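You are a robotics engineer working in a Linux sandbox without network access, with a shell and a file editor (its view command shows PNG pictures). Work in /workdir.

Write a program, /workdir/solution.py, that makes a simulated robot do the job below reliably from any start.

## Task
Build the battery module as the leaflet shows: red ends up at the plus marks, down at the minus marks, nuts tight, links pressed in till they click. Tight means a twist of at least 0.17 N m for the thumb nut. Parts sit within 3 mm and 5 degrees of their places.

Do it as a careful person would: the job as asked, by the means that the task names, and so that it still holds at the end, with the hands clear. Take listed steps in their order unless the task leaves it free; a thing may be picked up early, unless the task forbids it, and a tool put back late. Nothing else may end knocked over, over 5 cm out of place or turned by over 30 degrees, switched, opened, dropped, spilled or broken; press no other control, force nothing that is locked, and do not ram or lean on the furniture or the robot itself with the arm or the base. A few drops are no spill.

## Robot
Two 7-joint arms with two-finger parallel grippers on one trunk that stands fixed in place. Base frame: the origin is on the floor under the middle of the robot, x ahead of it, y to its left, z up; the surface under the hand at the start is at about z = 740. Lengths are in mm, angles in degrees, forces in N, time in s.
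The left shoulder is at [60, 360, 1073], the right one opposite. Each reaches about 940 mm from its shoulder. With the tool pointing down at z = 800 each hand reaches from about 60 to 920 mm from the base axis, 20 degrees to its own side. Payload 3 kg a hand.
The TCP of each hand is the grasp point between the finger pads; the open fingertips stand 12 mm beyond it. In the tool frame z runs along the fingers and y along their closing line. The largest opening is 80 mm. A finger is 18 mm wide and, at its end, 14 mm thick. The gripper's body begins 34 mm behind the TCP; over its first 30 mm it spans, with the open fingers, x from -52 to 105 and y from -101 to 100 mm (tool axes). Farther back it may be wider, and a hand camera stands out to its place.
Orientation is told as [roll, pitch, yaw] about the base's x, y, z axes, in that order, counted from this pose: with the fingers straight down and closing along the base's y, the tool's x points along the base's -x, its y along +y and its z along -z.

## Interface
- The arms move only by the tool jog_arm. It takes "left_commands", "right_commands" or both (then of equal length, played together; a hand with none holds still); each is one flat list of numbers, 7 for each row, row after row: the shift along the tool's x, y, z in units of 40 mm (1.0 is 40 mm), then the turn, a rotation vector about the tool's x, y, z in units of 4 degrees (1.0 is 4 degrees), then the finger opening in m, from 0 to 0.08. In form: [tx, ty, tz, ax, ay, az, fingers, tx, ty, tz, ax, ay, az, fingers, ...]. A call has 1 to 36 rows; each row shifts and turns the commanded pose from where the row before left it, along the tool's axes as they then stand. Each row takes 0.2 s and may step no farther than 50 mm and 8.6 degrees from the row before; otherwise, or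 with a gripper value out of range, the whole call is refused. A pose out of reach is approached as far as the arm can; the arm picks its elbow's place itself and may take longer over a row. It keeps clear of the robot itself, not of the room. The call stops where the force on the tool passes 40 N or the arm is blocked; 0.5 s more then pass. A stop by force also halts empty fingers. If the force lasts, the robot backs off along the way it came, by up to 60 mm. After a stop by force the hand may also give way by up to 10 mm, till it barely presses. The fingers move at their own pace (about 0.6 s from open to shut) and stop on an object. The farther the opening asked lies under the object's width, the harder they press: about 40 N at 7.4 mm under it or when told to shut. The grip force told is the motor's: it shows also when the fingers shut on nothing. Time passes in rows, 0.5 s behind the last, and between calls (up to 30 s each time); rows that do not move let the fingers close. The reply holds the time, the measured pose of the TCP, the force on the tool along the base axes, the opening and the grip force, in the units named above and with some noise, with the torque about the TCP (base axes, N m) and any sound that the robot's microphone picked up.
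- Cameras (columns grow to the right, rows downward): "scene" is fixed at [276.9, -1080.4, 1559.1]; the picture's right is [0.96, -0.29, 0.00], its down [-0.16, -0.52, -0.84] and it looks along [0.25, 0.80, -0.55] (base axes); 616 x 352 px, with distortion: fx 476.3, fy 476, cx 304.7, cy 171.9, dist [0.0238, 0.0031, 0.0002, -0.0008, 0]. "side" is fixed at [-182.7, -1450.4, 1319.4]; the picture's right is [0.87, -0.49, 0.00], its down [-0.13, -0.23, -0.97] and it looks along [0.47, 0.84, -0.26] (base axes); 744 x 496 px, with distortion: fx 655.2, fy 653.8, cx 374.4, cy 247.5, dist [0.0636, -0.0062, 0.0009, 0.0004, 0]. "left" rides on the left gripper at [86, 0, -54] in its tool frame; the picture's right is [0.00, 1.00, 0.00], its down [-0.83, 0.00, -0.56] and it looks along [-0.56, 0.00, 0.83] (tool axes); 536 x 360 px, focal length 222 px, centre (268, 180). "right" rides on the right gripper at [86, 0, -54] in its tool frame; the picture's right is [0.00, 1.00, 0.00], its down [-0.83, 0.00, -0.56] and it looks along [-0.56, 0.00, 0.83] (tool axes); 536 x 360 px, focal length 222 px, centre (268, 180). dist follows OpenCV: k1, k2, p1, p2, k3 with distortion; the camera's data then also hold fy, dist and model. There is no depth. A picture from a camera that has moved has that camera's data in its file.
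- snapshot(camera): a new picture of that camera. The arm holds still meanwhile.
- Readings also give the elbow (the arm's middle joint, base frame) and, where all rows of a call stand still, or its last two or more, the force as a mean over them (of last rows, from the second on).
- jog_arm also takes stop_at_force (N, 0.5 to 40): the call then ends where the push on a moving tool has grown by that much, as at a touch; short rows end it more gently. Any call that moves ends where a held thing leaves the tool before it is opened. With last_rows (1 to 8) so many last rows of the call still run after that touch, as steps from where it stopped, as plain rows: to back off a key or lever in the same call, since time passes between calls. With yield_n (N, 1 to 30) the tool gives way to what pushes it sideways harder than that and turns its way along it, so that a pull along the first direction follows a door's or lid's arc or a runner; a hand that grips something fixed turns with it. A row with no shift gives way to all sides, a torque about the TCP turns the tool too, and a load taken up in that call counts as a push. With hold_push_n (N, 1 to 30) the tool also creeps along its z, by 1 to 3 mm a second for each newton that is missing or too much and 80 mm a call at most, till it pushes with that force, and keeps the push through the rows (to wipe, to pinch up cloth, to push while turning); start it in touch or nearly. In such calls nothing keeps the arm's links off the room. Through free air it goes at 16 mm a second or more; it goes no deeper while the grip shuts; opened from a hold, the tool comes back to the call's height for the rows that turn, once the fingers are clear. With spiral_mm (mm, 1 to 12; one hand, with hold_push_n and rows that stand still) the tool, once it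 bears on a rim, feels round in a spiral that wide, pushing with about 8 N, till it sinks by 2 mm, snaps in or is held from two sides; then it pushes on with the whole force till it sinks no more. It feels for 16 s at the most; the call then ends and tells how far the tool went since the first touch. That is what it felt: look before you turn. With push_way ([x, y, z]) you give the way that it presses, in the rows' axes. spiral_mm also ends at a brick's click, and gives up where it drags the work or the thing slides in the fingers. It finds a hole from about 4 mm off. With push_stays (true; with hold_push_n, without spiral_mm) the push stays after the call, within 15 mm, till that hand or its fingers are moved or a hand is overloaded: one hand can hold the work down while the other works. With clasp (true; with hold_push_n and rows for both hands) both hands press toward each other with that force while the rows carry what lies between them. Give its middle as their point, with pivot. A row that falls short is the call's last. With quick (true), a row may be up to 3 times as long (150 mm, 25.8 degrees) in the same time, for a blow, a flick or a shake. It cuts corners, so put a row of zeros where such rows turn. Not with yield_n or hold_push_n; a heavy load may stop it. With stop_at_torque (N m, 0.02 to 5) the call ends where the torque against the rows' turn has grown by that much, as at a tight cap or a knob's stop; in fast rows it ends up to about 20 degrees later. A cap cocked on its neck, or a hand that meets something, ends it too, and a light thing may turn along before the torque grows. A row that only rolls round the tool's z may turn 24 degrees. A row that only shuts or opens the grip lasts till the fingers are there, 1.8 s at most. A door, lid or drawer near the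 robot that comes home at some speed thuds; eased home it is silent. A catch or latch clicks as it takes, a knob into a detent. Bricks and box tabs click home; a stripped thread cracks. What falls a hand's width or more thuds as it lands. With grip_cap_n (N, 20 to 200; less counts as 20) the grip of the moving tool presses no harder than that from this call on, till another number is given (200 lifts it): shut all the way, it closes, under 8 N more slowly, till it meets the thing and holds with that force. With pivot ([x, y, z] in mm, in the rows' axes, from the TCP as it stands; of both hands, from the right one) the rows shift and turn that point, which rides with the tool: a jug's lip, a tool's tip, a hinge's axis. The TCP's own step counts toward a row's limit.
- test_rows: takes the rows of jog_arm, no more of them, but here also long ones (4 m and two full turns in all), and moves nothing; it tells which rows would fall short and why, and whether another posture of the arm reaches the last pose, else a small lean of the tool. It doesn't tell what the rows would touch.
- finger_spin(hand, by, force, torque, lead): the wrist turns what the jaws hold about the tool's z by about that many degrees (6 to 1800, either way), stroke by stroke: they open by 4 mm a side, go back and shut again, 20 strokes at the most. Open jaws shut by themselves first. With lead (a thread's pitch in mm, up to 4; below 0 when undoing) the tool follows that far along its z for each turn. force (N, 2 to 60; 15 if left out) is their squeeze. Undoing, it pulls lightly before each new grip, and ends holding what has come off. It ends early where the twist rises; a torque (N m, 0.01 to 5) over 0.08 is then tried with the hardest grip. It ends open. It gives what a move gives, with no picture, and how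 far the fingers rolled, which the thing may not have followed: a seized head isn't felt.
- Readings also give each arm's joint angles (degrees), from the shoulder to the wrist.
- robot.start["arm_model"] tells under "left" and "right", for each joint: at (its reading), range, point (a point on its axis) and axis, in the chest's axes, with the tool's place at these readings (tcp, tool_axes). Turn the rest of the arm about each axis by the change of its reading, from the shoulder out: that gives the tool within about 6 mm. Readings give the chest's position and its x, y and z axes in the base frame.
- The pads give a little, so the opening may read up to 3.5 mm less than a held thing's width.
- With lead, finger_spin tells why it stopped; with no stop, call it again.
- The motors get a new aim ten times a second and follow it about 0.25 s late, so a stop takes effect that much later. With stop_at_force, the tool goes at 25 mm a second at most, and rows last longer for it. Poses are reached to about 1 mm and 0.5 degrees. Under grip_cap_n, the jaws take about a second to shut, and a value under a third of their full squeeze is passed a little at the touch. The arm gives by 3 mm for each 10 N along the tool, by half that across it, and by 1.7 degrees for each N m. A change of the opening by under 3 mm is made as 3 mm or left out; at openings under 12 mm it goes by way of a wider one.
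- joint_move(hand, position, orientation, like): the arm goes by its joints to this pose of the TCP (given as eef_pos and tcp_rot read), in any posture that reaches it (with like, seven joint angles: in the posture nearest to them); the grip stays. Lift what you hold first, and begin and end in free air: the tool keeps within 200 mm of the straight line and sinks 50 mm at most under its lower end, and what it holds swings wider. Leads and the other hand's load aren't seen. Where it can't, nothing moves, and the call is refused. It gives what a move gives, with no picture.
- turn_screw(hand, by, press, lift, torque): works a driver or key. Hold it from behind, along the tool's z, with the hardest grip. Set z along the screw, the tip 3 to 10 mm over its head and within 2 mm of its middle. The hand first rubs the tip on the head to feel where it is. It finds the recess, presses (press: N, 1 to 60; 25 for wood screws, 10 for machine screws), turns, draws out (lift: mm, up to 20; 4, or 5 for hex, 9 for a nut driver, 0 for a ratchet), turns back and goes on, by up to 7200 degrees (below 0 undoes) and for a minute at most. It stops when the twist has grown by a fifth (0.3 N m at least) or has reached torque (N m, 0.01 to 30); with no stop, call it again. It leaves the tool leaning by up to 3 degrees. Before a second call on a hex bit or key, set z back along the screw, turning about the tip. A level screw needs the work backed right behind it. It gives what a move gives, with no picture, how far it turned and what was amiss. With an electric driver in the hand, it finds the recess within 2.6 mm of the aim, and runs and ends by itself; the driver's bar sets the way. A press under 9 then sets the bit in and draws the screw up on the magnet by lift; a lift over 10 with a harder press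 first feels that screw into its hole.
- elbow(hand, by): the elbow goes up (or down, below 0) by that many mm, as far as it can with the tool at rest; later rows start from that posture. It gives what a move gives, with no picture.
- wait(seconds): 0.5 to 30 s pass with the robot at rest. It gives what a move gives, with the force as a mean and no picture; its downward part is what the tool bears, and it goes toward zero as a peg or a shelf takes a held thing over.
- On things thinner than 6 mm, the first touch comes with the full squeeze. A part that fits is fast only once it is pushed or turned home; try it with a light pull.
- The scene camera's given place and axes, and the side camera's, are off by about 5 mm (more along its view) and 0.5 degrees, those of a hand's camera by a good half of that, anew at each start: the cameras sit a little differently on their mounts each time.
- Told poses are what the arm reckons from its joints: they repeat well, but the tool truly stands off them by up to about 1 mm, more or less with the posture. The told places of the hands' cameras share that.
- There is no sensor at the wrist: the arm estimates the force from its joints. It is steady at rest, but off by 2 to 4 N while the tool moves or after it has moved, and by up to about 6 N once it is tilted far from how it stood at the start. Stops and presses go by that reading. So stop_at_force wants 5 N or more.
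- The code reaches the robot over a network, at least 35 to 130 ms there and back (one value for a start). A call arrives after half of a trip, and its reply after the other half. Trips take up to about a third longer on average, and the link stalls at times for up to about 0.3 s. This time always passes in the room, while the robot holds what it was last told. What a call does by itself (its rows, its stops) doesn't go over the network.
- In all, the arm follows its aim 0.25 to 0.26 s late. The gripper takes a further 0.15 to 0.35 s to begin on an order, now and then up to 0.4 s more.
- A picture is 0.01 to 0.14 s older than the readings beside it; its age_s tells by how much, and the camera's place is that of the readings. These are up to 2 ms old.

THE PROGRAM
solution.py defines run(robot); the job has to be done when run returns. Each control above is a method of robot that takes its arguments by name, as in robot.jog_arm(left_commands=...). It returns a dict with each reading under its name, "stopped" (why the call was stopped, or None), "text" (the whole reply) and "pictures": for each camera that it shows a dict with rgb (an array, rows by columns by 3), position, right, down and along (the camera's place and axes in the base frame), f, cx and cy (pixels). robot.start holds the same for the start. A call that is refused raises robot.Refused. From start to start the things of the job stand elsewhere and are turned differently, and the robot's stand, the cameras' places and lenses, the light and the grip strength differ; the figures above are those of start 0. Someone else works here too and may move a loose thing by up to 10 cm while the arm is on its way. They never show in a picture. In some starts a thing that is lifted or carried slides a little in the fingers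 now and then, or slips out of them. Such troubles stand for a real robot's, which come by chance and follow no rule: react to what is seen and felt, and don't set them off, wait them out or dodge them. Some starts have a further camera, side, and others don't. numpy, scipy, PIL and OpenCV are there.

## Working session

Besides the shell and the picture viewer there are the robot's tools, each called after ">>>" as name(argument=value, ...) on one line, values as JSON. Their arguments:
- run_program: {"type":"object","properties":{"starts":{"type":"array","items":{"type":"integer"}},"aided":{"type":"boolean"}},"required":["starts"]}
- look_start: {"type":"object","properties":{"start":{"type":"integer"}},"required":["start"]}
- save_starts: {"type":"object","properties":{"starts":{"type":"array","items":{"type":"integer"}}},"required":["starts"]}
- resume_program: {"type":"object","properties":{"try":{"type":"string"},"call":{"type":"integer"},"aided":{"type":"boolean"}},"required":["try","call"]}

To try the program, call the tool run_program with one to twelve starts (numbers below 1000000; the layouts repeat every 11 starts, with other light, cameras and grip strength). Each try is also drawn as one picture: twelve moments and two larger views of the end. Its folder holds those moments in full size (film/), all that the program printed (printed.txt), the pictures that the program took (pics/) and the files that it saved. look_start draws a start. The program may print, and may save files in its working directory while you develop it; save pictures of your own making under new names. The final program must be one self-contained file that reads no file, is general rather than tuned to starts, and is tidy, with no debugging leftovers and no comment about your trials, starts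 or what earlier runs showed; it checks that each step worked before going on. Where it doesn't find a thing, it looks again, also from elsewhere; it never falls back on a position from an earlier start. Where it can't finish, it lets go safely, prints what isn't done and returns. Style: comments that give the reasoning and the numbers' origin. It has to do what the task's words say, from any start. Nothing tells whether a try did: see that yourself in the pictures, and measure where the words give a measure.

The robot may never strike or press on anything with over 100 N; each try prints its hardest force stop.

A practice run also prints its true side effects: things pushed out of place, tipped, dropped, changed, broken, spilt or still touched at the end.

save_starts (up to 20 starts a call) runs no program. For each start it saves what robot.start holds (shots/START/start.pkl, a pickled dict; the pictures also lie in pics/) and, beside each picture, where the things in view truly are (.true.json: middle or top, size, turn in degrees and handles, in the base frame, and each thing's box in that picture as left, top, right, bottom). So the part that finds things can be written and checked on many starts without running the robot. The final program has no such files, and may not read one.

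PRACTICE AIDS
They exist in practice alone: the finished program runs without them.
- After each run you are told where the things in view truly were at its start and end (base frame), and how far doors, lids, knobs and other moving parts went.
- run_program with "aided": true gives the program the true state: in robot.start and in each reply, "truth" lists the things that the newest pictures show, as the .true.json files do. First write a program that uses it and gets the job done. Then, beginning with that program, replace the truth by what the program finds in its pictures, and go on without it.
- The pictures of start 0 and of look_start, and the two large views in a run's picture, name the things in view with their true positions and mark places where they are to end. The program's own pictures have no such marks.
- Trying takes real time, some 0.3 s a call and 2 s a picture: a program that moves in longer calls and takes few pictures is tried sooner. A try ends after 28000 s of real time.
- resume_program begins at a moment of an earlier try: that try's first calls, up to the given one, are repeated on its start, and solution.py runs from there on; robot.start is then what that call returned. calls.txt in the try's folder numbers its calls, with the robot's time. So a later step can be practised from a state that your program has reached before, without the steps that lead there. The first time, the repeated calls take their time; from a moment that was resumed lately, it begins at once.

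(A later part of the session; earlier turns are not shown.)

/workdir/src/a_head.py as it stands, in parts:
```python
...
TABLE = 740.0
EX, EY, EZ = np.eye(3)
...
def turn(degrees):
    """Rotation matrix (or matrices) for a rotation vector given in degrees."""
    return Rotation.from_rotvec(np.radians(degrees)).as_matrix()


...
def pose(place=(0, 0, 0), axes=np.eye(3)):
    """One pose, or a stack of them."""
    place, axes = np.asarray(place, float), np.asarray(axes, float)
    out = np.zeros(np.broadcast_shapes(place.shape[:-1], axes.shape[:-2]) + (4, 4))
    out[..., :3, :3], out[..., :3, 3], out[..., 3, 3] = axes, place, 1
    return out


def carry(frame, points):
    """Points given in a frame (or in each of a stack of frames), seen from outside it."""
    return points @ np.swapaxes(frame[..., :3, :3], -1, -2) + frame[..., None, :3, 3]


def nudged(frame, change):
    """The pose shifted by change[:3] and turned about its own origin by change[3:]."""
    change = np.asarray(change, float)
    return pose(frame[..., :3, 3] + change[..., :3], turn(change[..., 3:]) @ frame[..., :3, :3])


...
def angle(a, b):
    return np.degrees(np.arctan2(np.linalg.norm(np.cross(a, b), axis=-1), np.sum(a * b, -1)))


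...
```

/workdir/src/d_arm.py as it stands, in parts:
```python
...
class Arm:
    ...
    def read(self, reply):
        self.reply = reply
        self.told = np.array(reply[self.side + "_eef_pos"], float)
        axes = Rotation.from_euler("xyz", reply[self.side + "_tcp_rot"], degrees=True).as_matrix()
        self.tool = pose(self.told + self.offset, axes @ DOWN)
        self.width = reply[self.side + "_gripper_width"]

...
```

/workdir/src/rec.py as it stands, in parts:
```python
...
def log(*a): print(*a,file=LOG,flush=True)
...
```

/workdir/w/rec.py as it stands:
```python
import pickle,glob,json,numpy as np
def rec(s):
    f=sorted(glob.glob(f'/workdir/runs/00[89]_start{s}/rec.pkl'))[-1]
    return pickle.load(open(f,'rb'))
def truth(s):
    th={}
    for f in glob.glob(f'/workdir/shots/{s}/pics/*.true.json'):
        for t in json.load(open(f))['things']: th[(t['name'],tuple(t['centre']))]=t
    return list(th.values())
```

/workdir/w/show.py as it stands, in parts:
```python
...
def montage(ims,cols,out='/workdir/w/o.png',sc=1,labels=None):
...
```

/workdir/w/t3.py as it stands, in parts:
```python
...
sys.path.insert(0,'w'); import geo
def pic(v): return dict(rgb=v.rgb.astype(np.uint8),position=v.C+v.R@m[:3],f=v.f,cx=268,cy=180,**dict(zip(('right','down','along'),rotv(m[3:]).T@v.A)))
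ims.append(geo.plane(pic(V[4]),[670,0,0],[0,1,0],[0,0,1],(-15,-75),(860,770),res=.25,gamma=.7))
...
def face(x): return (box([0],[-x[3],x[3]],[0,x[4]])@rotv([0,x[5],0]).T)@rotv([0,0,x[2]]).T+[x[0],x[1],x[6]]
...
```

View /workdir/w/o.png

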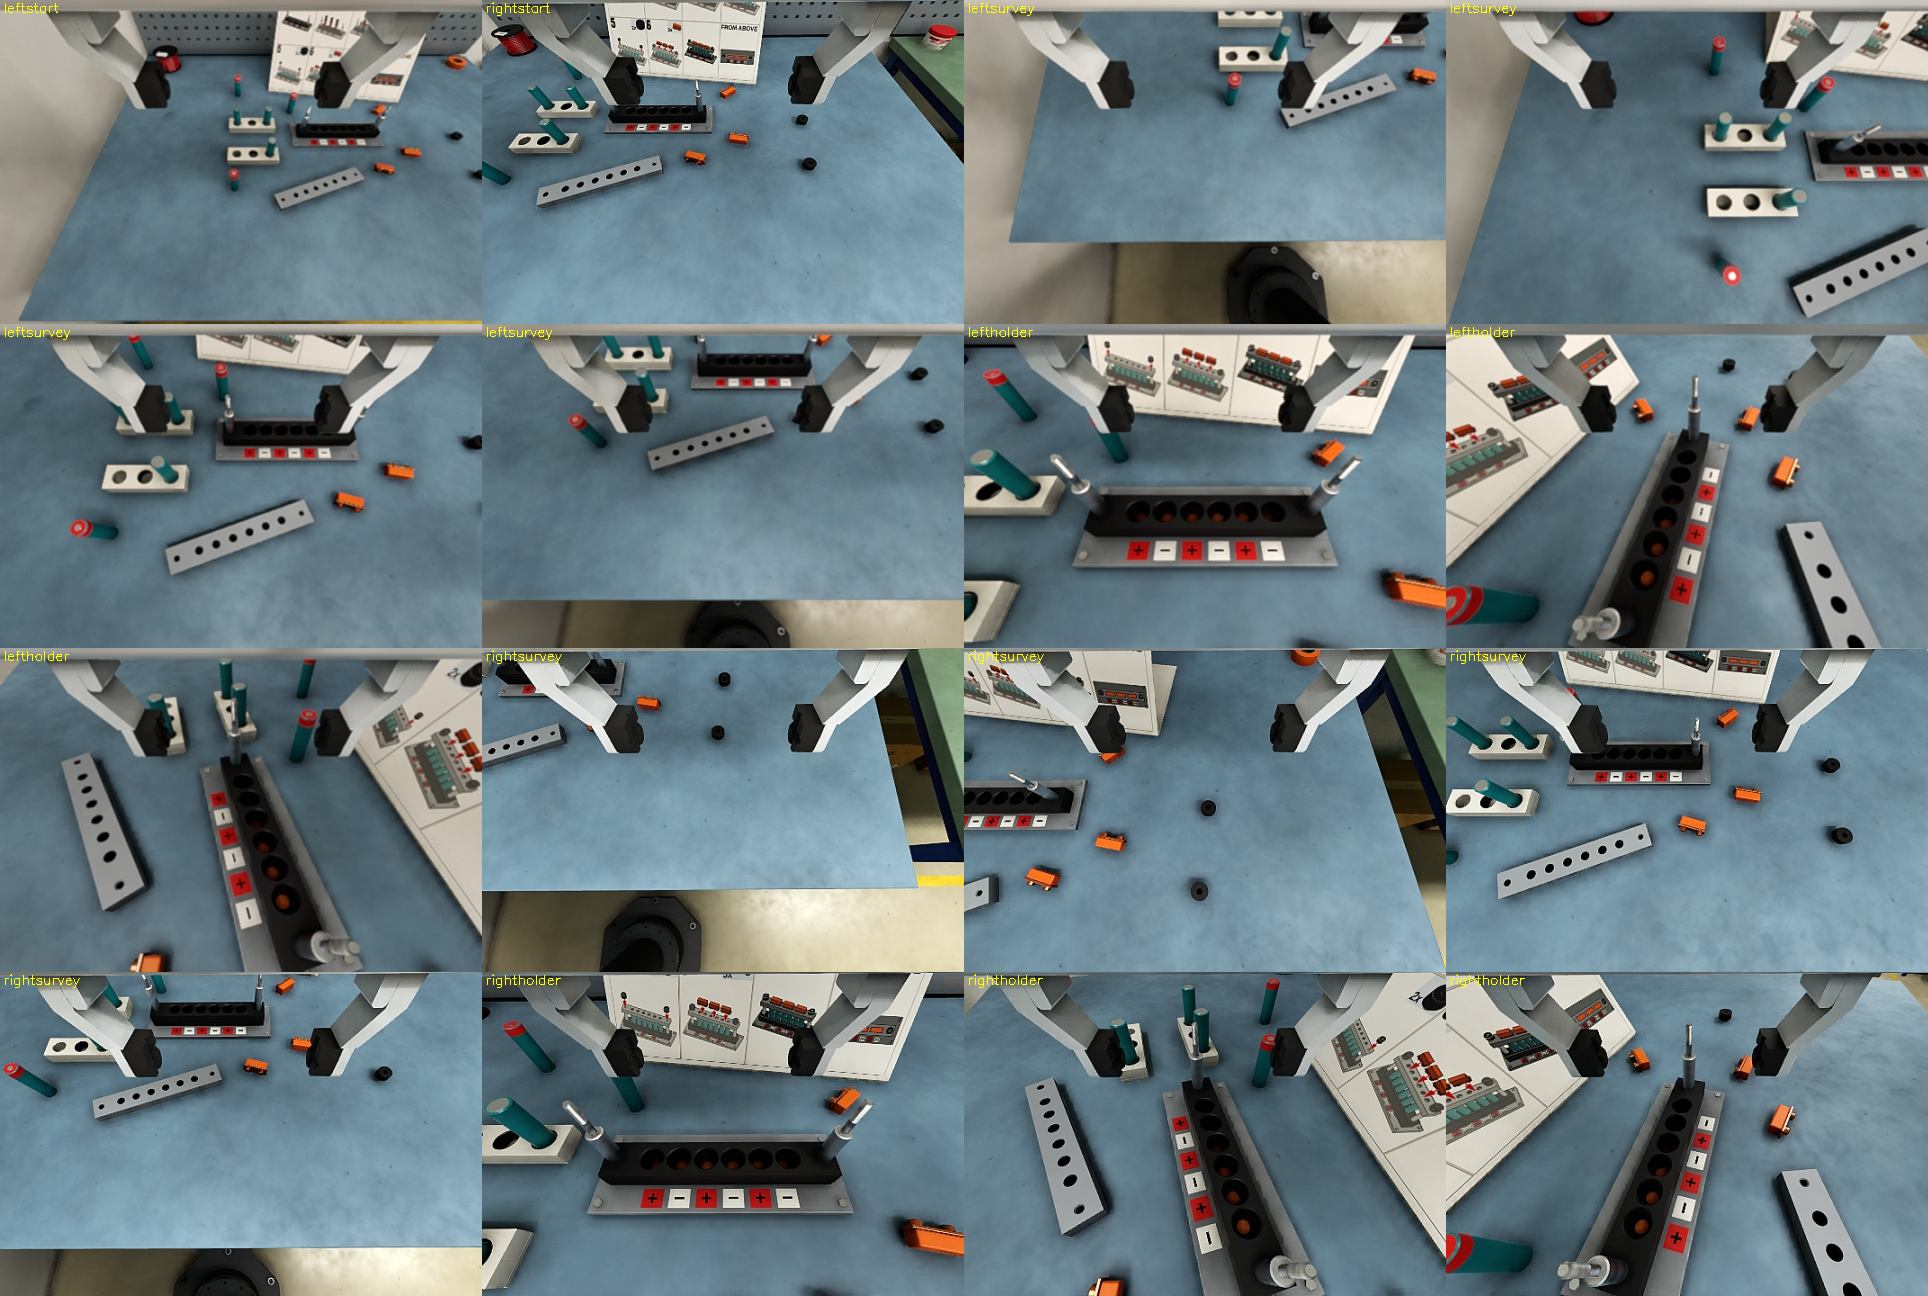

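```bash
cd /workdir && cat > src/b_shapes.py <<'EOF'

# ---------------------------------------------------------------- shapes
# All sizes were measured in close pictures of the hand cameras.

class Prism:
    """A convex outline in x and y, drawn out along z, in one colour class.
    With `facing` it is a flat print (a mark, a hole's mouth) seen from +z or -z only."""

    def __init__(self, outline, z, colour=None, facing=0):
        self.outline, self.z = np.array(outline, float), z
        self.colour, self.facing = colour, facing
        self.corners = np.array([[*point, height] for height in z for point in self.outline])
        self.sides = np.roll(self.outline, -1, 0) - self.outline
        outward = np.c_[self.sides[:, 1], -self.sides[:, 0], 0 * self.sides[:, 0]]
        outward /= np.linalg.norm(outward, axis=1)[:, None]
        self.normals = np.vstack([outward, EZ, -EZ])
        self.levels = np.r_[np.sum(outward[:, :2] * self.outline, 1), z[1], -z[0]]

    def outside(self, points):
        return (points @ self.normals.T - self.levels).max(-1)

    def skin(self, spacing):
        """Points spread over the surface, each with its normal (rows of six)."""
        def spread(low, high, least=1):
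            count = max(least, round((high - low) / spacing))
            return low + (np.arange(count) + 0.5) * (high - low) / count

        rows = []
        if not self.facing:
            ends = np.cumsum(np.linalg.norm(self.sides, axis=1))
            for way in spread(0, ends[-1], 6):
                i = np.searchsorted(ends, way)
                point = self.outline[i] + self.sides[i] * (1 - (ends[i] - way) / np.linalg.norm(self.sides[i]))
                rows += [[*point, z, *self.normals[i]] for z in spread(*self.z)]
        low, high = self.outline.min(0), self.outline.max(0)
        for x, y in itertools.product(spread(low[0], high[0], 2), spread(low[1], high[1], 2)):
            if self.outside(np.array([x, y, np.mean(self.z)])) <= 0:
                rows += [[x, y, self.z[way > 0], 0, 0, way] for way in (-1, 1) if way != -self.facing]
        return np.array(rows)


def block(x, y, z, colour=None, facing=0):
    return Prism([(x[0], y[0]), (x[1], y[0]), (x[1], y[1]), (x[0], y[1])], z, colour, facing)


def rod(x, radius, z, colour=None, facing=0):
    around = np.radians(np.arange(0, 360, 15))
    return Prism(np.c_[x + radius * np.cos(around), radius * np.sin(around)], z, colour, facing)


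def both(half):
    return -half, half


def at(z):
    """The z range of a flat print."""
    return z - 0.06, z + 0.06


class Shape:
    """A kind of thing: its prisms, the colour to look for first, and the ways it can rest
    on the table (axes, and the height of its origin)."""

    def __init__(self, name, prisms, seed=None, rests=(), spacing=8):
        self.name, self.prisms, self.seed, self.rests = name, prisms, seed, rests
        self.solids = [prism for prism in prisms if not prism.facing]
        self.corners = np.vstack([prism.corners for prism in self.solids])
        probes, colours = [], []
        for prism in prisms:
            skin = prism.skin(spacing)
            for other in prisms:
                if other is not prism:
                    skin = skin[other.outside(skin[:, :3] + 0.03 * skin[:, 3:]) > 0]
            if prism.colour:
                probes += list(skin)
                colours += [prism.colour] * len(skin)
        self.probes, self.colours = np.array(probes), np.array(colours)
        self.cloud = np.vstack([self.corners] + [prism.skin(8)[:, :3] for prism in self.solids])


class Thing:
    def __init__(self, shape, frame):
        self.shape, self.pose = shape, frame

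    @property
    def place(self):
        return self.pose[:3, 3]

    def cloud(self):
        return carry(self.pose, self.shape.cloud)


UPRIGHT, ON_SIDE, ON_END, INVERTED = np.eye(3), turn(90 * EX), turn(90 * EY), turn(180 * EX)
SLOTS = 26.0 * np.arange(-2.5, 3)  # pockets and frame holes, along the holder
STUDS = both(98.0)

# The cell's z points to its red end.
CELL = Shape("cell", [
    rod(0, 10.5, (-35, 22), "teal"), rod(0, 10.5, (22, 33), "red"), rod(0, 10.5, (33, 35)),
    rod(0, 9.15, at(35), "red", 1), rod(0, 8.7, at(-35), "pale", -1),
], "teal", [(UPRIGHT, 35), (INVERTED, 35), (ON_SIDE, 10.5)], spacing=10)
FRAME = Shape("top frame", [
    block(both(111), both(18), both(7.5), "pale"),
    *(rod(x, 5.5, at(7.5), "hole", 1) for x in SLOTS),
    *(rod(x, 10.9, at(-7.5), "hole", -1) for x in SLOTS),
    *(rod(x, 3.9, at(7.5 * way), "hole", way) for x in STUDS for way in both(1)),
], "pale", [(UPRIGHT, 7.5), (INVERTED, 7.5), (ON_SIDE, 18)], spacing=13)
NUT = Shape("thumb nut", [rod(0, 12.2, both(8), "dark")], "dark", [(UPRIGHT, 8), (ON_SIDE, 12.2)], spacing=6)
# On its side a link lies on the edges of its plate and its handle, 3 degrees past level.
LINK = Shape("link", [
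    block(both(19.7), both(6.6), (-3, 10.5), "orange"), block(both(21.7), both(8.2), (-5.7, -3), "orange"),
    *(rod(x, 4.5, (-11.5, -5.7), "orange") for x in both(13)),
], "orange", [(UPRIGHT, 11.5), (turn(93 * EX), 7.6), (INVERTED, 10.5)], spacing=6)
RACK = Shape("rack", [block(both(65), both(20), (0, 24), "pale")], "pale", [(UPRIGHT, 0)], spacing=16)
# The leaflet's z is the normal of its face, which leans back by 30 degrees; the origin is
# the middle of its lower edge. Its stand lies behind the face.
LEAFLET = Shape("leaflet", [block(both(210.5), (0, 301), (-4, 0), "pale")], "pale", [(turn(60 * EX), 3)], spacing=40)


def holder_shape(colours=("mark",) * 6):
    """The holder, x along the row of pockets, with its marks on the +y side."""
    return Shape("holder", [
        block(both(127), (-31, 50), (0, 8), "plate"), block(both(111), both(18), (8, 30.4), "dark"),
        *(block((x - 10, x + 10), (21.6, 39.6), at(8.3), colour, 1) for x, colour in zip(SLOTS, colours)),
        *(rod(x, 7, (30.4, 72)) for x in STUDS), *(rod(x, 3, (72, 108)) for x in STUDS),
    ], "mark", [(UPRIGHT, 0)], spacing=20)


def hand_boxes(opening):
    """Fingers (tip, middle, root), palm, camera and wrist as boxes in the tool frame."""
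    gap = opening / 2
    fingers = [(both(9.5), (gap, gap + 13), (-5, 12)), (both(9.5), (gap + 5, gap + 19), (-14, -5)),
               (both(10.5), (gap + 7, gap + 25), (-34, -14))]
    fingers += [(x, (-y[1], -y[0]), z) for x, y, z in fingers]
    body = [(both(27), both(102), (-50, -34)), (both(33), both(104), (-110, -50)),
            ((-53, 30), both(45), (-110, -46)), ((30, 97), both(24), (-110, -46)),
            ((97, 106), both(24), (-110, -55)), (both(62), both(62), (-170, -110)),
            (both(85), both(85), (-290, -170))]
    return np.array(fingers + body, float)

EOF
cat > src/c_vision.py <<'EOF'

# ---------------------------------------------------------------- pictures

# A hand camera in the tool frame, as told: its columns are right, down and along.
CAMERA = pose([86, 0, -53.5], np.transpose([[0, 1, 0], [-0.8266, 0, -0.5628], [-0.5628, 0, 0.8266]]))
# For each colour class, the mix of red, green and blue (the table being 1, 1, 1) that is
# higher on it than round it. Mixes that sum to zero do not see shadows on the table.
EDGE_MIX = {"teal": (-1, 1, 0), "red": (1, -1, 0), "orange": (0.5, 0, -0.5), "pale": (1, 0, -1),
            "plate": (1, 0, -1), "white": (0, 1, 0), "mark": (1, 0, 0), "dark": (0, -1, 0), "hole": (0, -1, 0)}


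def ramp(value, zero, one):
    return np.clip((value - zero) / (one - zero), 0, 1)


class View:
    """One picture of a hand camera, with colours taken relative to the table's."""

    def __init__(self, picture, arm):
        self.arm, self.opening = arm, arm.width
        self.rgb = picture["rgb"].astype(np.float32)
        self.focal, self.centre = picture["f"], np.array([picture["cx"], picture["cy"]]) - 0.5
        axes = Rotation.from_matrix(np.transpose([picture[k] for k in ("right", "down", "along")]))
        self.told = pose(picture["position"], axes.as_matrix()) @ np.linalg.inv(pose(
            CAMERA[:3, 3], Rotation.from_matrix(CAMERA[:3, :3]).as_matrix()))
        self.size = np.array(self.rgb.shape[1::-1])
        pixels = np.dstack(np.meshgrid(*map(np.arange, self.size)))
        self.rays = np.dstack([(pixels - self.centre) / self.focal, np.ones(pixels.shape[:2])]).astype(np.float32)
        self.classify()
        self.cover([])

    @property
    def tool(self):
        return pose(self.told[:3, 3] + self.arm.bias, self.told[:3, :3])

    @property
    def camera(self):
        return self.tool @ nudged(CAMERA, self.arm.mount)

    def classify(self):
        smooth = cv2.GaussianBlur(self.rgb, (0, 0), 0.6) + 6  # the 6 calms the grain of dark pixels
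        if self.arm.table_colour is None:
            spots = pose([[x, y, TABLE] for x in range(350, 900, 10) for y in range(-450, 450, 10)])
            u, v, _, seen = self.pixels(spots[:, :3, 3])
            self.arm.table_colour = np.median(smooth[v[seen], u[seen]], 0)
        logs = np.log(smooth / self.arm.table_colour)
        like = (np.ptp(logs, axis=2) < 0.12) & (abs(logs[..., 1]) < 0.7)
        self.table = np.median(smooth[like], 0) if like.sum() > 2000 else self.arm.table_colour
        red, light, blue = np.moveaxis(np.log(smooth / self.table), 2, 0)
        red, blue = red - light, blue - light
        teal, warm = ramp(red, -0.25, -0.6), ramp(red, 0.45, 0.75)
        grey = ramp(red - blue, 0.1, 0.22) * (1 - warm)
        self.classes = {
            "teal": teal, "red": warm * ramp(blue, -0.6, -0.35), "orange": warm * ramp(blue, -0.35, -0.6),
            "pale": grey * ramp(light, -1.2, -0.8), "white": grey * ramp(light, 0.0, 0.25),
            "dark": ramp(light, -0.7, -1.1) * (1 - teal) * (1 - warm), "hole": ramp(light, 0.1, -0.3),
            "table": ramp(np.hypot(red, blue), 0.16, 0.08) * ramp(light, -1.2, -0.9)}
        self.classes["plate"] = self.classes["pale"]
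        self.classes["mark"] = np.maximum(self.classes["red"], self.classes["white"])

    def edge_image(self, colour):
        return self.rgb @ (np.array(EDGE_MIX[colour]) / self.table).astype(np.float32)

    def project(self, points, camera=None):
        """Column, row and depth of points in the base frame."""
        camera = self.camera if camera is None else camera
        local = (points - camera[:3, 3]) @ camera[:3, :3]
        depth = local[..., 2:]
        return np.concatenate([self.centre + self.focal * local[..., :2] / np.maximum(depth, 1), depth], -1)

    def pixels(self, points):
        spots = self.project(points)
        inside = np.all((spots[..., :2] > 0) & (spots[..., :2] < self.size - 1), -1) & (spots[..., 2] > 10)
        u, v = np.moveaxis(np.clip(spots[..., :2] + 0.5, 0, self.size - 1).astype(int), -1, 0)
        return u, v, spots[..., 2], inside

    def render(self, prisms, frame):
        """The depth at which each pixel's ray enters the prisms; infinite where it misses."""
        depth = np.full(self.rays.shape[:2], np.inf, np.float32)
        eye = np.linalg.inv(frame) @ self.camera
        for prism in prisms:
            spots = self.project(carry(frame, prism.corners))
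            low, high = np.zeros(2, int), self.size
            if spots[:, 2].min() > 1:
                low = np.clip(spots[:, :2].min(0), 0, self.size).astype(int)
                high = np.clip(spots[:, :2].max(0) + 2, 0, self.size).astype(int)
            if spots[:, 2].max() < 1 or (high <= low).any():
                continue
            window = np.s_[low[1]:high[1], low[0]:high[0]]
            slope = np.tensordot((prism.normals @ eye[:3, :3]).astype(np.float32), self.rays[window], (1, 2))
            reach = (prism.levels - prism.normals @ eye[:3, 3]).astype(np.float32)[:, None, None] / (slope + 1e-9)
            enter, leave = np.where(slope < 0, reach, 0).max(0), np.where(slope < 0, np.inf, reach).min(0)
            depth[window] = np.minimum(depth[window], np.where(enter < leave, enter, np.inf))
        return depth

    def cover(self, things):
        """Start afresh from what is known to stand in the picture: the hand and these things."""
        hand = self.render([block(*box) for box in hand_boxes(self.opening)[:8]], self.tool)
        self.depth = cv2.erode(hand, np.ones((5, 5), np.uint8))
        self.known = dict.fromkeys(self.classes, np.isfinite(self.depth))
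        for thing in things:
            self.add(thing)

    def add(self, thing):
        depth = self.render(thing.shape.solids, thing.pose)
        self.depth = np.minimum(self.depth, depth)
        mask = cv2.dilate(np.isfinite(depth).astype(np.uint8), np.ones((5, 5), np.uint8)) > 0
        # The leaflet is printed in every colour, and holes and shaded sides look dark.
        for colour in self.classes if thing.shape is LEAFLET else {"dark", *thing.shape.colours}:
            for name in ("pale", "plate", "white", "mark") if colour in ("pale", "plate") else (colour,):
                self.known[name] = self.known[name] | mask

    def strange(self, colour):
        """Pixels of a colour that no known thing accounts for."""
        return (self.classes[colour] > 0.5) & ~self.known[colour]


# ---------------------------------------------------------------- fitting outlines

def outline_samples(spots, merge):
    """Points 2 px apart on the outlines of convex point sets, as (set, corner, next corner,
    share of the way, normal). With merge, points that another set covers are left out."""
    hulls = [cv2.convexHull(s[:, :2].astype(np.float32), returnPoints=False).ravel() for s in spots]
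    edges = []
    for points, hull in zip(spots, hulls):
        start, side = points[hull, :2], points[np.roll(hull, -1), :2] - points[hull, :2]
        length = np.maximum(np.linalg.norm(side, axis=1), 1e-6)
        edges.append((start, side, length, np.c_[side[:, 1], -side[:, 0]] / length[:, None]))
    for k, (hull, (start, side, length, normal)) in enumerate(zip(hulls, edges)):
        ends = np.cumsum(length)
        way = np.arange(1, ends[-1], max(2, ends[-1] / 400))
        i = np.searchsorted(ends, way)
        left = ends[i] - way
        keep = (length[i] < 6) | (np.minimum(left, length[i] - left) > 1.5)  # blur rounds the corners
        share = 1 - left / length[i]
        beyond = start[i] + share[:, None] * side[i] + normal[i]
        for j, (other, _, _, outward) in enumerate(edges):
            if merge and j != k:
                keep &= (beyond @ outward.T - np.sum(other * outward, 1)).max(1) > 1
        yield hull[i][keep], np.roll(hull, -1)[i][keep], share[keep, None], normal[i][keep]


def nearest_edge(image, points, normals, reach):
    """How far along each normal the image falls most steeply, and by how much per pixel."""
    steps = np.arange(-reach - 1, reach + 1.01, 0.25)
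    line = (points[:, None] + steps[:, None] * normals[:, None]).astype(np.float32)
    values = map_coordinates(image, [line[..., 1], line[..., 0]], order=3, cval=np.nan, prefilter=False)
    fall, steps = values[:, :-4] - values[:, 4:], steps[2:-2]
    peak = (fall[:, 1:-1] >= fall[:, :-2]) & (fall[:, 1:-1] >= fall[:, 2:])
    worth = np.where(peak, fall[:, 1:-1], 0) * np.exp(-0.5 * (steps[1:-1] / reach) ** 2)
    best, each = worth.argmax(1) + 1, np.arange(len(points))
    a, b, c = (np.nan_to_num(fall[each, best + k]) for k in (-1, 0, 1))
    shift = steps[best] + 0.25 * np.clip((a - c) / np.minimum(2 * (a - 2 * b + c), -1e-9), -1, 1)
    return shift, np.where(worth.max(1) > 0, b, 0)


class Outline:
    """Prisms whose joint outline is to match the edges in a view. `where` gives, for the
    unknowns, the camera's pose in the prisms' frame. `sides` may pick samples by their normal."""

    def __init__(self, view, prisms, where, merge=True, sides=None):
        self.view, self.prisms, self.where, self.merge, self.sides = view, prisms, where, merge, sides
        self.images = {p.colour: view.edge_image(p.colour) for p in prisms if p.colour}

    def equations(self, unknowns, reach):
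        view = self.view
        cameras = [self.where(unknowns + nudge) for nudge in 0.01 * np.eye(len(unknowns) + 1)[:, 1:]]
        prisms = [p for p in self.prisms if view.project(p.corners, cameras[0])[:, 2].min() > 10
                  and p.facing * (cameras[0][2, 3] - p.z[0]) >= 0]
        spots = [np.array([view.project(p.corners, camera) for camera in cameras]) for p in prisms]
        for prism, corners, (a, b, share, normals) in zip(
                prisms, spots, outline_samples([s[0] for s in spots], self.merge)):
            if not prism.colour:
                continue
            points = corners[:, a] * (1 - share) + corners[:, b] * share
            good = np.all((points[0, :, :2] > 2) & (points[0, :, :2] < view.size - 3), 1)
            if self.sides:
                good &= self.sides(normals)
            else:
                for offset in both(2):
                    u, v = np.clip(points[0, :, :2] + offset * normals + 0.5, 0, view.size - 1).astype(int).T
                    good &= view.depth[v, u] > points[0, :, 2] - 3
            if good.any():
                points, normals = points[:, good, :2], normals[good]
                shift, fall = nearest_edge(self.images[prism.colour], points[0], normals, reach)
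                slope = np.sum((points[1:] - points[0]) * normals, 2).T / 0.01
                yield np.c_[slope, shift][fall > 0.035]  # weaker edges are grain


def fit(outlines, doubt, reaches=(5, 3, 2, 2)):
    """Unknowns (expected at 0, within `doubt`) that lay the outlines on the edges, by robust
    least squares, looking `reaches` px for an edge. Also gives the median miss in px."""
    unknowns, stiffness, miss = np.zeros(len(doubt)), np.asarray(doubt, float) ** -2, np.inf
    for reach in reaches:
        rows = [row for outline in outlines for row in outline.equations(unknowns, reach)]
        if sum(map(len, rows)) < 10:
            return unknowns, np.inf
        rows = np.vstack(rows)
        slope, shift, step = rows[:, :-1], rows[:, -1], 0 * unknowns
        for _ in range(8):
            rest = shift - slope @ step
            miss = np.median(abs(rest))
            # Neighbouring samples err alike, so each counts as one of 1 px only.
            weighted = slope.T / (1 + (rest / max(0.3, 1.5 * miss)) ** 2)
            step = np.linalg.solve(weighted @ slope + np.diag(stiffness), weighted @ shift - stiffness * unknowns)
        unknowns = unknowns + step
    return unknowns, miss


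def outlines_of(shape, view, where):
    prints = [prism for prism in shape.prisms if prism.facing]
    return [Outline(view, shape.solids, where), Outline(view, prints, where, merge=False)]


def refine(shape, views, frame, doubt, reaches=(5, 3, 2, 2)):
    """The pose near `frame` that fits the views; doubt is in shifts and turns, base axes."""
    outlines = []
    for view in views:
        outlines += outlines_of(shape, view, lambda x, eye=view.camera: np.linalg.inv(nudged(frame, x)) @ eye)
    return nudged(frame, fit(outlines, doubt, reaches)[0])


# ---------------------------------------------------------------- finding things

RANDOM = np.random.default_rng(0)
SLIDING = np.array([1, 1, 0.02, 0.02, 0.02, 1])  # how a thing that rests on the table can move


def agreement(shape, views, frames):
    """For each pose, the share of its surface in view that shows the shape's colours."""
    hit, seen = np.zeros(len(frames)), np.zeros(len(frames))
    points = carry(frames, shape.probes[:, :3]).astype(np.float32)
    normals = (shape.probes[:, 3:] @ frames[:, :3, :3].transpose(0, 2, 1)).astype(np.float32)
    for view in views:
        u, v, depth, inside = view.pixels(points)
        sight = view.camera[:3, 3].astype(np.float32) - points
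        facing = np.sum(sight * normals, 2) / np.linalg.norm(sight, axis=2)
        weight = np.clip(2 * facing, 0, 1) * (inside & (depth < view.depth[v, u] - 3))
        for colour in set(shape.colours):
            these = shape.colours == colour
            hit += np.sum(weight[:, these] * view.classes[colour][v[:, these], u[:, these]], 1)
        seen += weight.sum(1)
    return hit / (seen + 0.06 * len(shape.probes) * np.sqrt(len(views)))  # the unseen earns nothing


def overlap(shape, views, frame):
    """How well the silhouette matches: the share of it that has the shape's colours, less
    what spills over its edge. Up to 1; near 0 where next to nothing of it is in view."""
    good, area = 0.0, 0.1
    for view in views:
        depth = view.render(shape.solids, frame)
        whole, shown = np.isfinite(depth), depth < view.depth - 3
        if shown.any():
            colour = np.max([view.classes[name] for name in set(shape.colours)], 0)
            width = 2 * int(np.ceil(4 * view.focal / np.median(depth[whole]))) + 1  # a 4 mm margin
            margin = (cv2.dilate(shown.astype(np.uint8), np.ones((width, width), np.uint8)) > 0) & ~whole
            weight = 1 / np.sqrt(whole.sum()) / 30
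            good += weight * (colour[shown].sum() - (margin & view.strange(shape.seed)).sum())
            area += weight * shown.sum()
    return good / area


def guesses(shape, views, count, resting):
    """Poses that put a point of the shape's surface on an unexplained pixel of its colour."""
    origins, rays = [], []
    for view in views:
        found = view.rays[view.strange(shape.seed)] @ view.camera[:3, :3].T
        found = found[found[:, 2] < -0.2]
        floor = view.camera[:3, 3] + found * (TABLE + 10 - view.camera[2, 3]) / found[:, 2:]
        rays.append(found[on_table(floor, -150)])
        origins.append(np.broadcast_to(view.camera[:3, 3], rays[-1].shape))
    origins, rays = np.vstack(origins), np.vstack(rays)
    if len(rays) < 10:
        return np.zeros((0, 4, 4))
    pick = RANDOM.integers(len(rays), size=count)
    if resting:
        rests = RANDOM.integers(len(shape.rests), size=count)
        axes = turn(RANDOM.uniform(0, 360, (count, 1)) * EZ) @ np.array([r[0] for r in shape.rests])[rests]
        height = TABLE + np.array([r[1] for r in shape.rests])[rests]
    else:
        axes = Rotation.from_quat(RANDOM.normal(size=(count, 4))).as_matrix()
        height = TABLE - (shape.corners @ axes[:, 2].T).min(0) + 100 * RANDOM.random(count) ** 3
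    arms = np.einsum("nij,nj->ni", axes, RANDOM.choice(shape.probes[shape.colours == shape.seed, :3], count))
    spots = origins[pick] + rays[pick] * ((height + arms[:, 2] - origins[pick, 2]) / rays[pick, 2])[:, None]
    return pose(spots - arms, axes)


def on_table(points, margin=0):
    """The part of the table that the arms can work on."""
    x, y = points[..., 0], points[..., 1]
    return (x > 270 + margin) & (x < 1030 - margin) & (abs(y) < 600 - margin)


def climb(shape, views, frames, freedom, size=1.0):
    """Improve each pose by ever smaller random steps."""
    scores = agreement(shape, views, frames)
    lever = np.linalg.norm(shape.corners, axis=1).max()
    for stride in size * np.array([6, 6, 4, 3, 2, 1]):
        steps = RANDOM.normal(size=(len(frames), 24, 6)) * freedom * np.repeat([stride, 80 * stride / lever], 3)
        trials = nudged(np.repeat(frames, 24, 0), steps.reshape(-1, 6))
        results = agreement(shape, views, trials).reshape(-1, 24)
        better = results.max(1) > scores
        frames[better] = trials.reshape(-1, 24, 4, 4)[np.arange(len(frames)), results.argmax(1)][better]
        scores = np.maximum(scores, results.max(1))
    order = np.argsort(-scores)
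    return frames[order], scores[order]


def best_match(shape, views, frames, freedom, size=1.0):
    """Of many rough poses, the one that fits best after refining, with its overlap."""
    frames = frames[np.argsort(-agreement(shape, views, frames))[:24]]
    frames, scores = climb(shape, views, frames, freedom, size)
    tried, best = [], (0.0, None)
    for frame, score in zip(frames, scores):
        if score < scores[0] - 0.15 or len(tried) == 4:
            break
        if all(apart(shape, frame, other) > 6 for other in tried):
            tried.append(frame)
            frame = refine(shape, views, frame, 5 * freedom)
            best = max(best, (overlap(shape, views, frame), frame), key=lambda pair: pair[0])
    return best


def apart(shape, a, b):
    """How far two poses differ, in mm, but for the shape's symmetry."""
    lever = np.linalg.norm(shape.corners, axis=1).max()
    tilt = angle(a[:3, 2], b[:3, 2])
    spin = 0 if shape in (CELL, NUT) else 90 - abs(90 - angle(a[:3, 0], b[:3, 0]))
    tilt = 90 - abs(90 - tilt) if shape is NUT else tilt
    return np.linalg.norm(a[:3, 3] - b[:3, 3]) + lever * np.radians(max(tilt, spin))

EOF
cat > w/p1.py <<'EOF'
import sys,time; sys.path.insert(0,'/workdir/w')
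from rec import *; from show import *
exec(''.join(open('/workdir/src/'+f).read() for f in ('a_head.py','b_shapes.py','c_vision.py')))
np.set_printoptions(precision=2,suppress=True,linewidth=170)
class FArm:
    def __init__(s,side): s.side=side; s.width=80; s.mount=np.zeros(6); s.bias=np.zeros(3); s.table_colour=None
def views_of(s):
    arms={h:FArm(h) for h in('left','right')}
    V=[]
    for side,tag,pic,r in rec(s):
        v=View(pic,arms[side]); v.tag=tag; V.append(v)
    return arms,V
def draw(v,things,sc=2):
    im=cv2.resize(np.ascontiguousarray(v.rgb[:,:,::-1]).astype(np.uint8),None,fx=sc,fy=sc,interpolation=cv2.INTER_CUBIC)
    for t in things:
        eye=np.linalg.inv(t.pose)@v.camera
        for p in t.shape.prisms:
            q=v.project(carry(t.pose,p.corners))
            if q[:,2].min()<10 or p.facing*(eye[2,3]-p.z[0])<0: continue
            h=cv2.convexHull(((q[:,:2]+.5)*sc-.5).astype(np.float32))
            cv2.polylines(im,[np.round(h*16).astype(np.int32)],True,(0,255,0),1,cv2.LINE_AA,4)
    return cv2.rotate(im,cv2.ROTATE_180)
def classim(v):
    col={'teal':(200,200,0),'red':(0,0,255),'orange':(0,160,255),'pale':(170,170,170),'white':(85,85,85),'dark':(160,0,160),'table':(70,30,0)}
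    im=sum(v.classes[k][...,None]*np.array(c) for k,c in col.items())
    im[np.isfinite(v.depth)]*=.6; im[np.isfinite(v.depth),1]+=50
    return cv2.rotate(np.clip(im,0,255).astype(np.uint8),cv2.ROTATE_180)
EOF
python3 - <<'EOF'
exec(open('/workdir/w/p1.py').read())
ims=[]
for s in (0,3,5,8,9,10):
    t=time.time(); arms,V=views_of(s); print(time.time()-t,[a.table_colour for a in arms.values()])
    ims+=[classim(V[4]),classim(V[6]),classim(V[-1])]
montage(ims,3)
for sh in (CELL,FRAME,NUT,LINK,RACK,LEAFLET,holder_shape()): print(sh.name,len(sh.probes),len(sh.cloud))
EOF
```

```text
0.7169725894927979 [array([ 92.67, 116.  , 131.19], dtype=float32), array([ 89.34, 114.38, 131.28], dtype=float32)]
0.8072555065155029 [array([ 82.49, 101.45, 116.46], dtype=float32), array([105.87, 136.93, 160.23], dtype=float32)]
0.5199887752532959 [array([ 99.53, 124.93, 146.33], dtype=float32), array([113.89, 147.37, 170.08], dtype=float32)]
0.5588328838348389 [array([101.59, 124.63, 136.72], dtype=float32), array([107.05, 134.98, 149.7 ], dtype=float32)]
0.5855221748352051 [array([ 87.65, 104.  , 114.08], dtype=float32), array([ 96.38, 121.24, 139.87], dtype=float32)]
0.5245413780212402 [array([ 83.58, 105.93, 122.55], dtype=float32), array([ 98.78, 124.9 , 143.92], dtype=float32)]
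cell 57 270
top frame 194 360
thumb nut 63 86
link 109 221
rack 74 294
leaflet 212 4216
holder 199 1488
```

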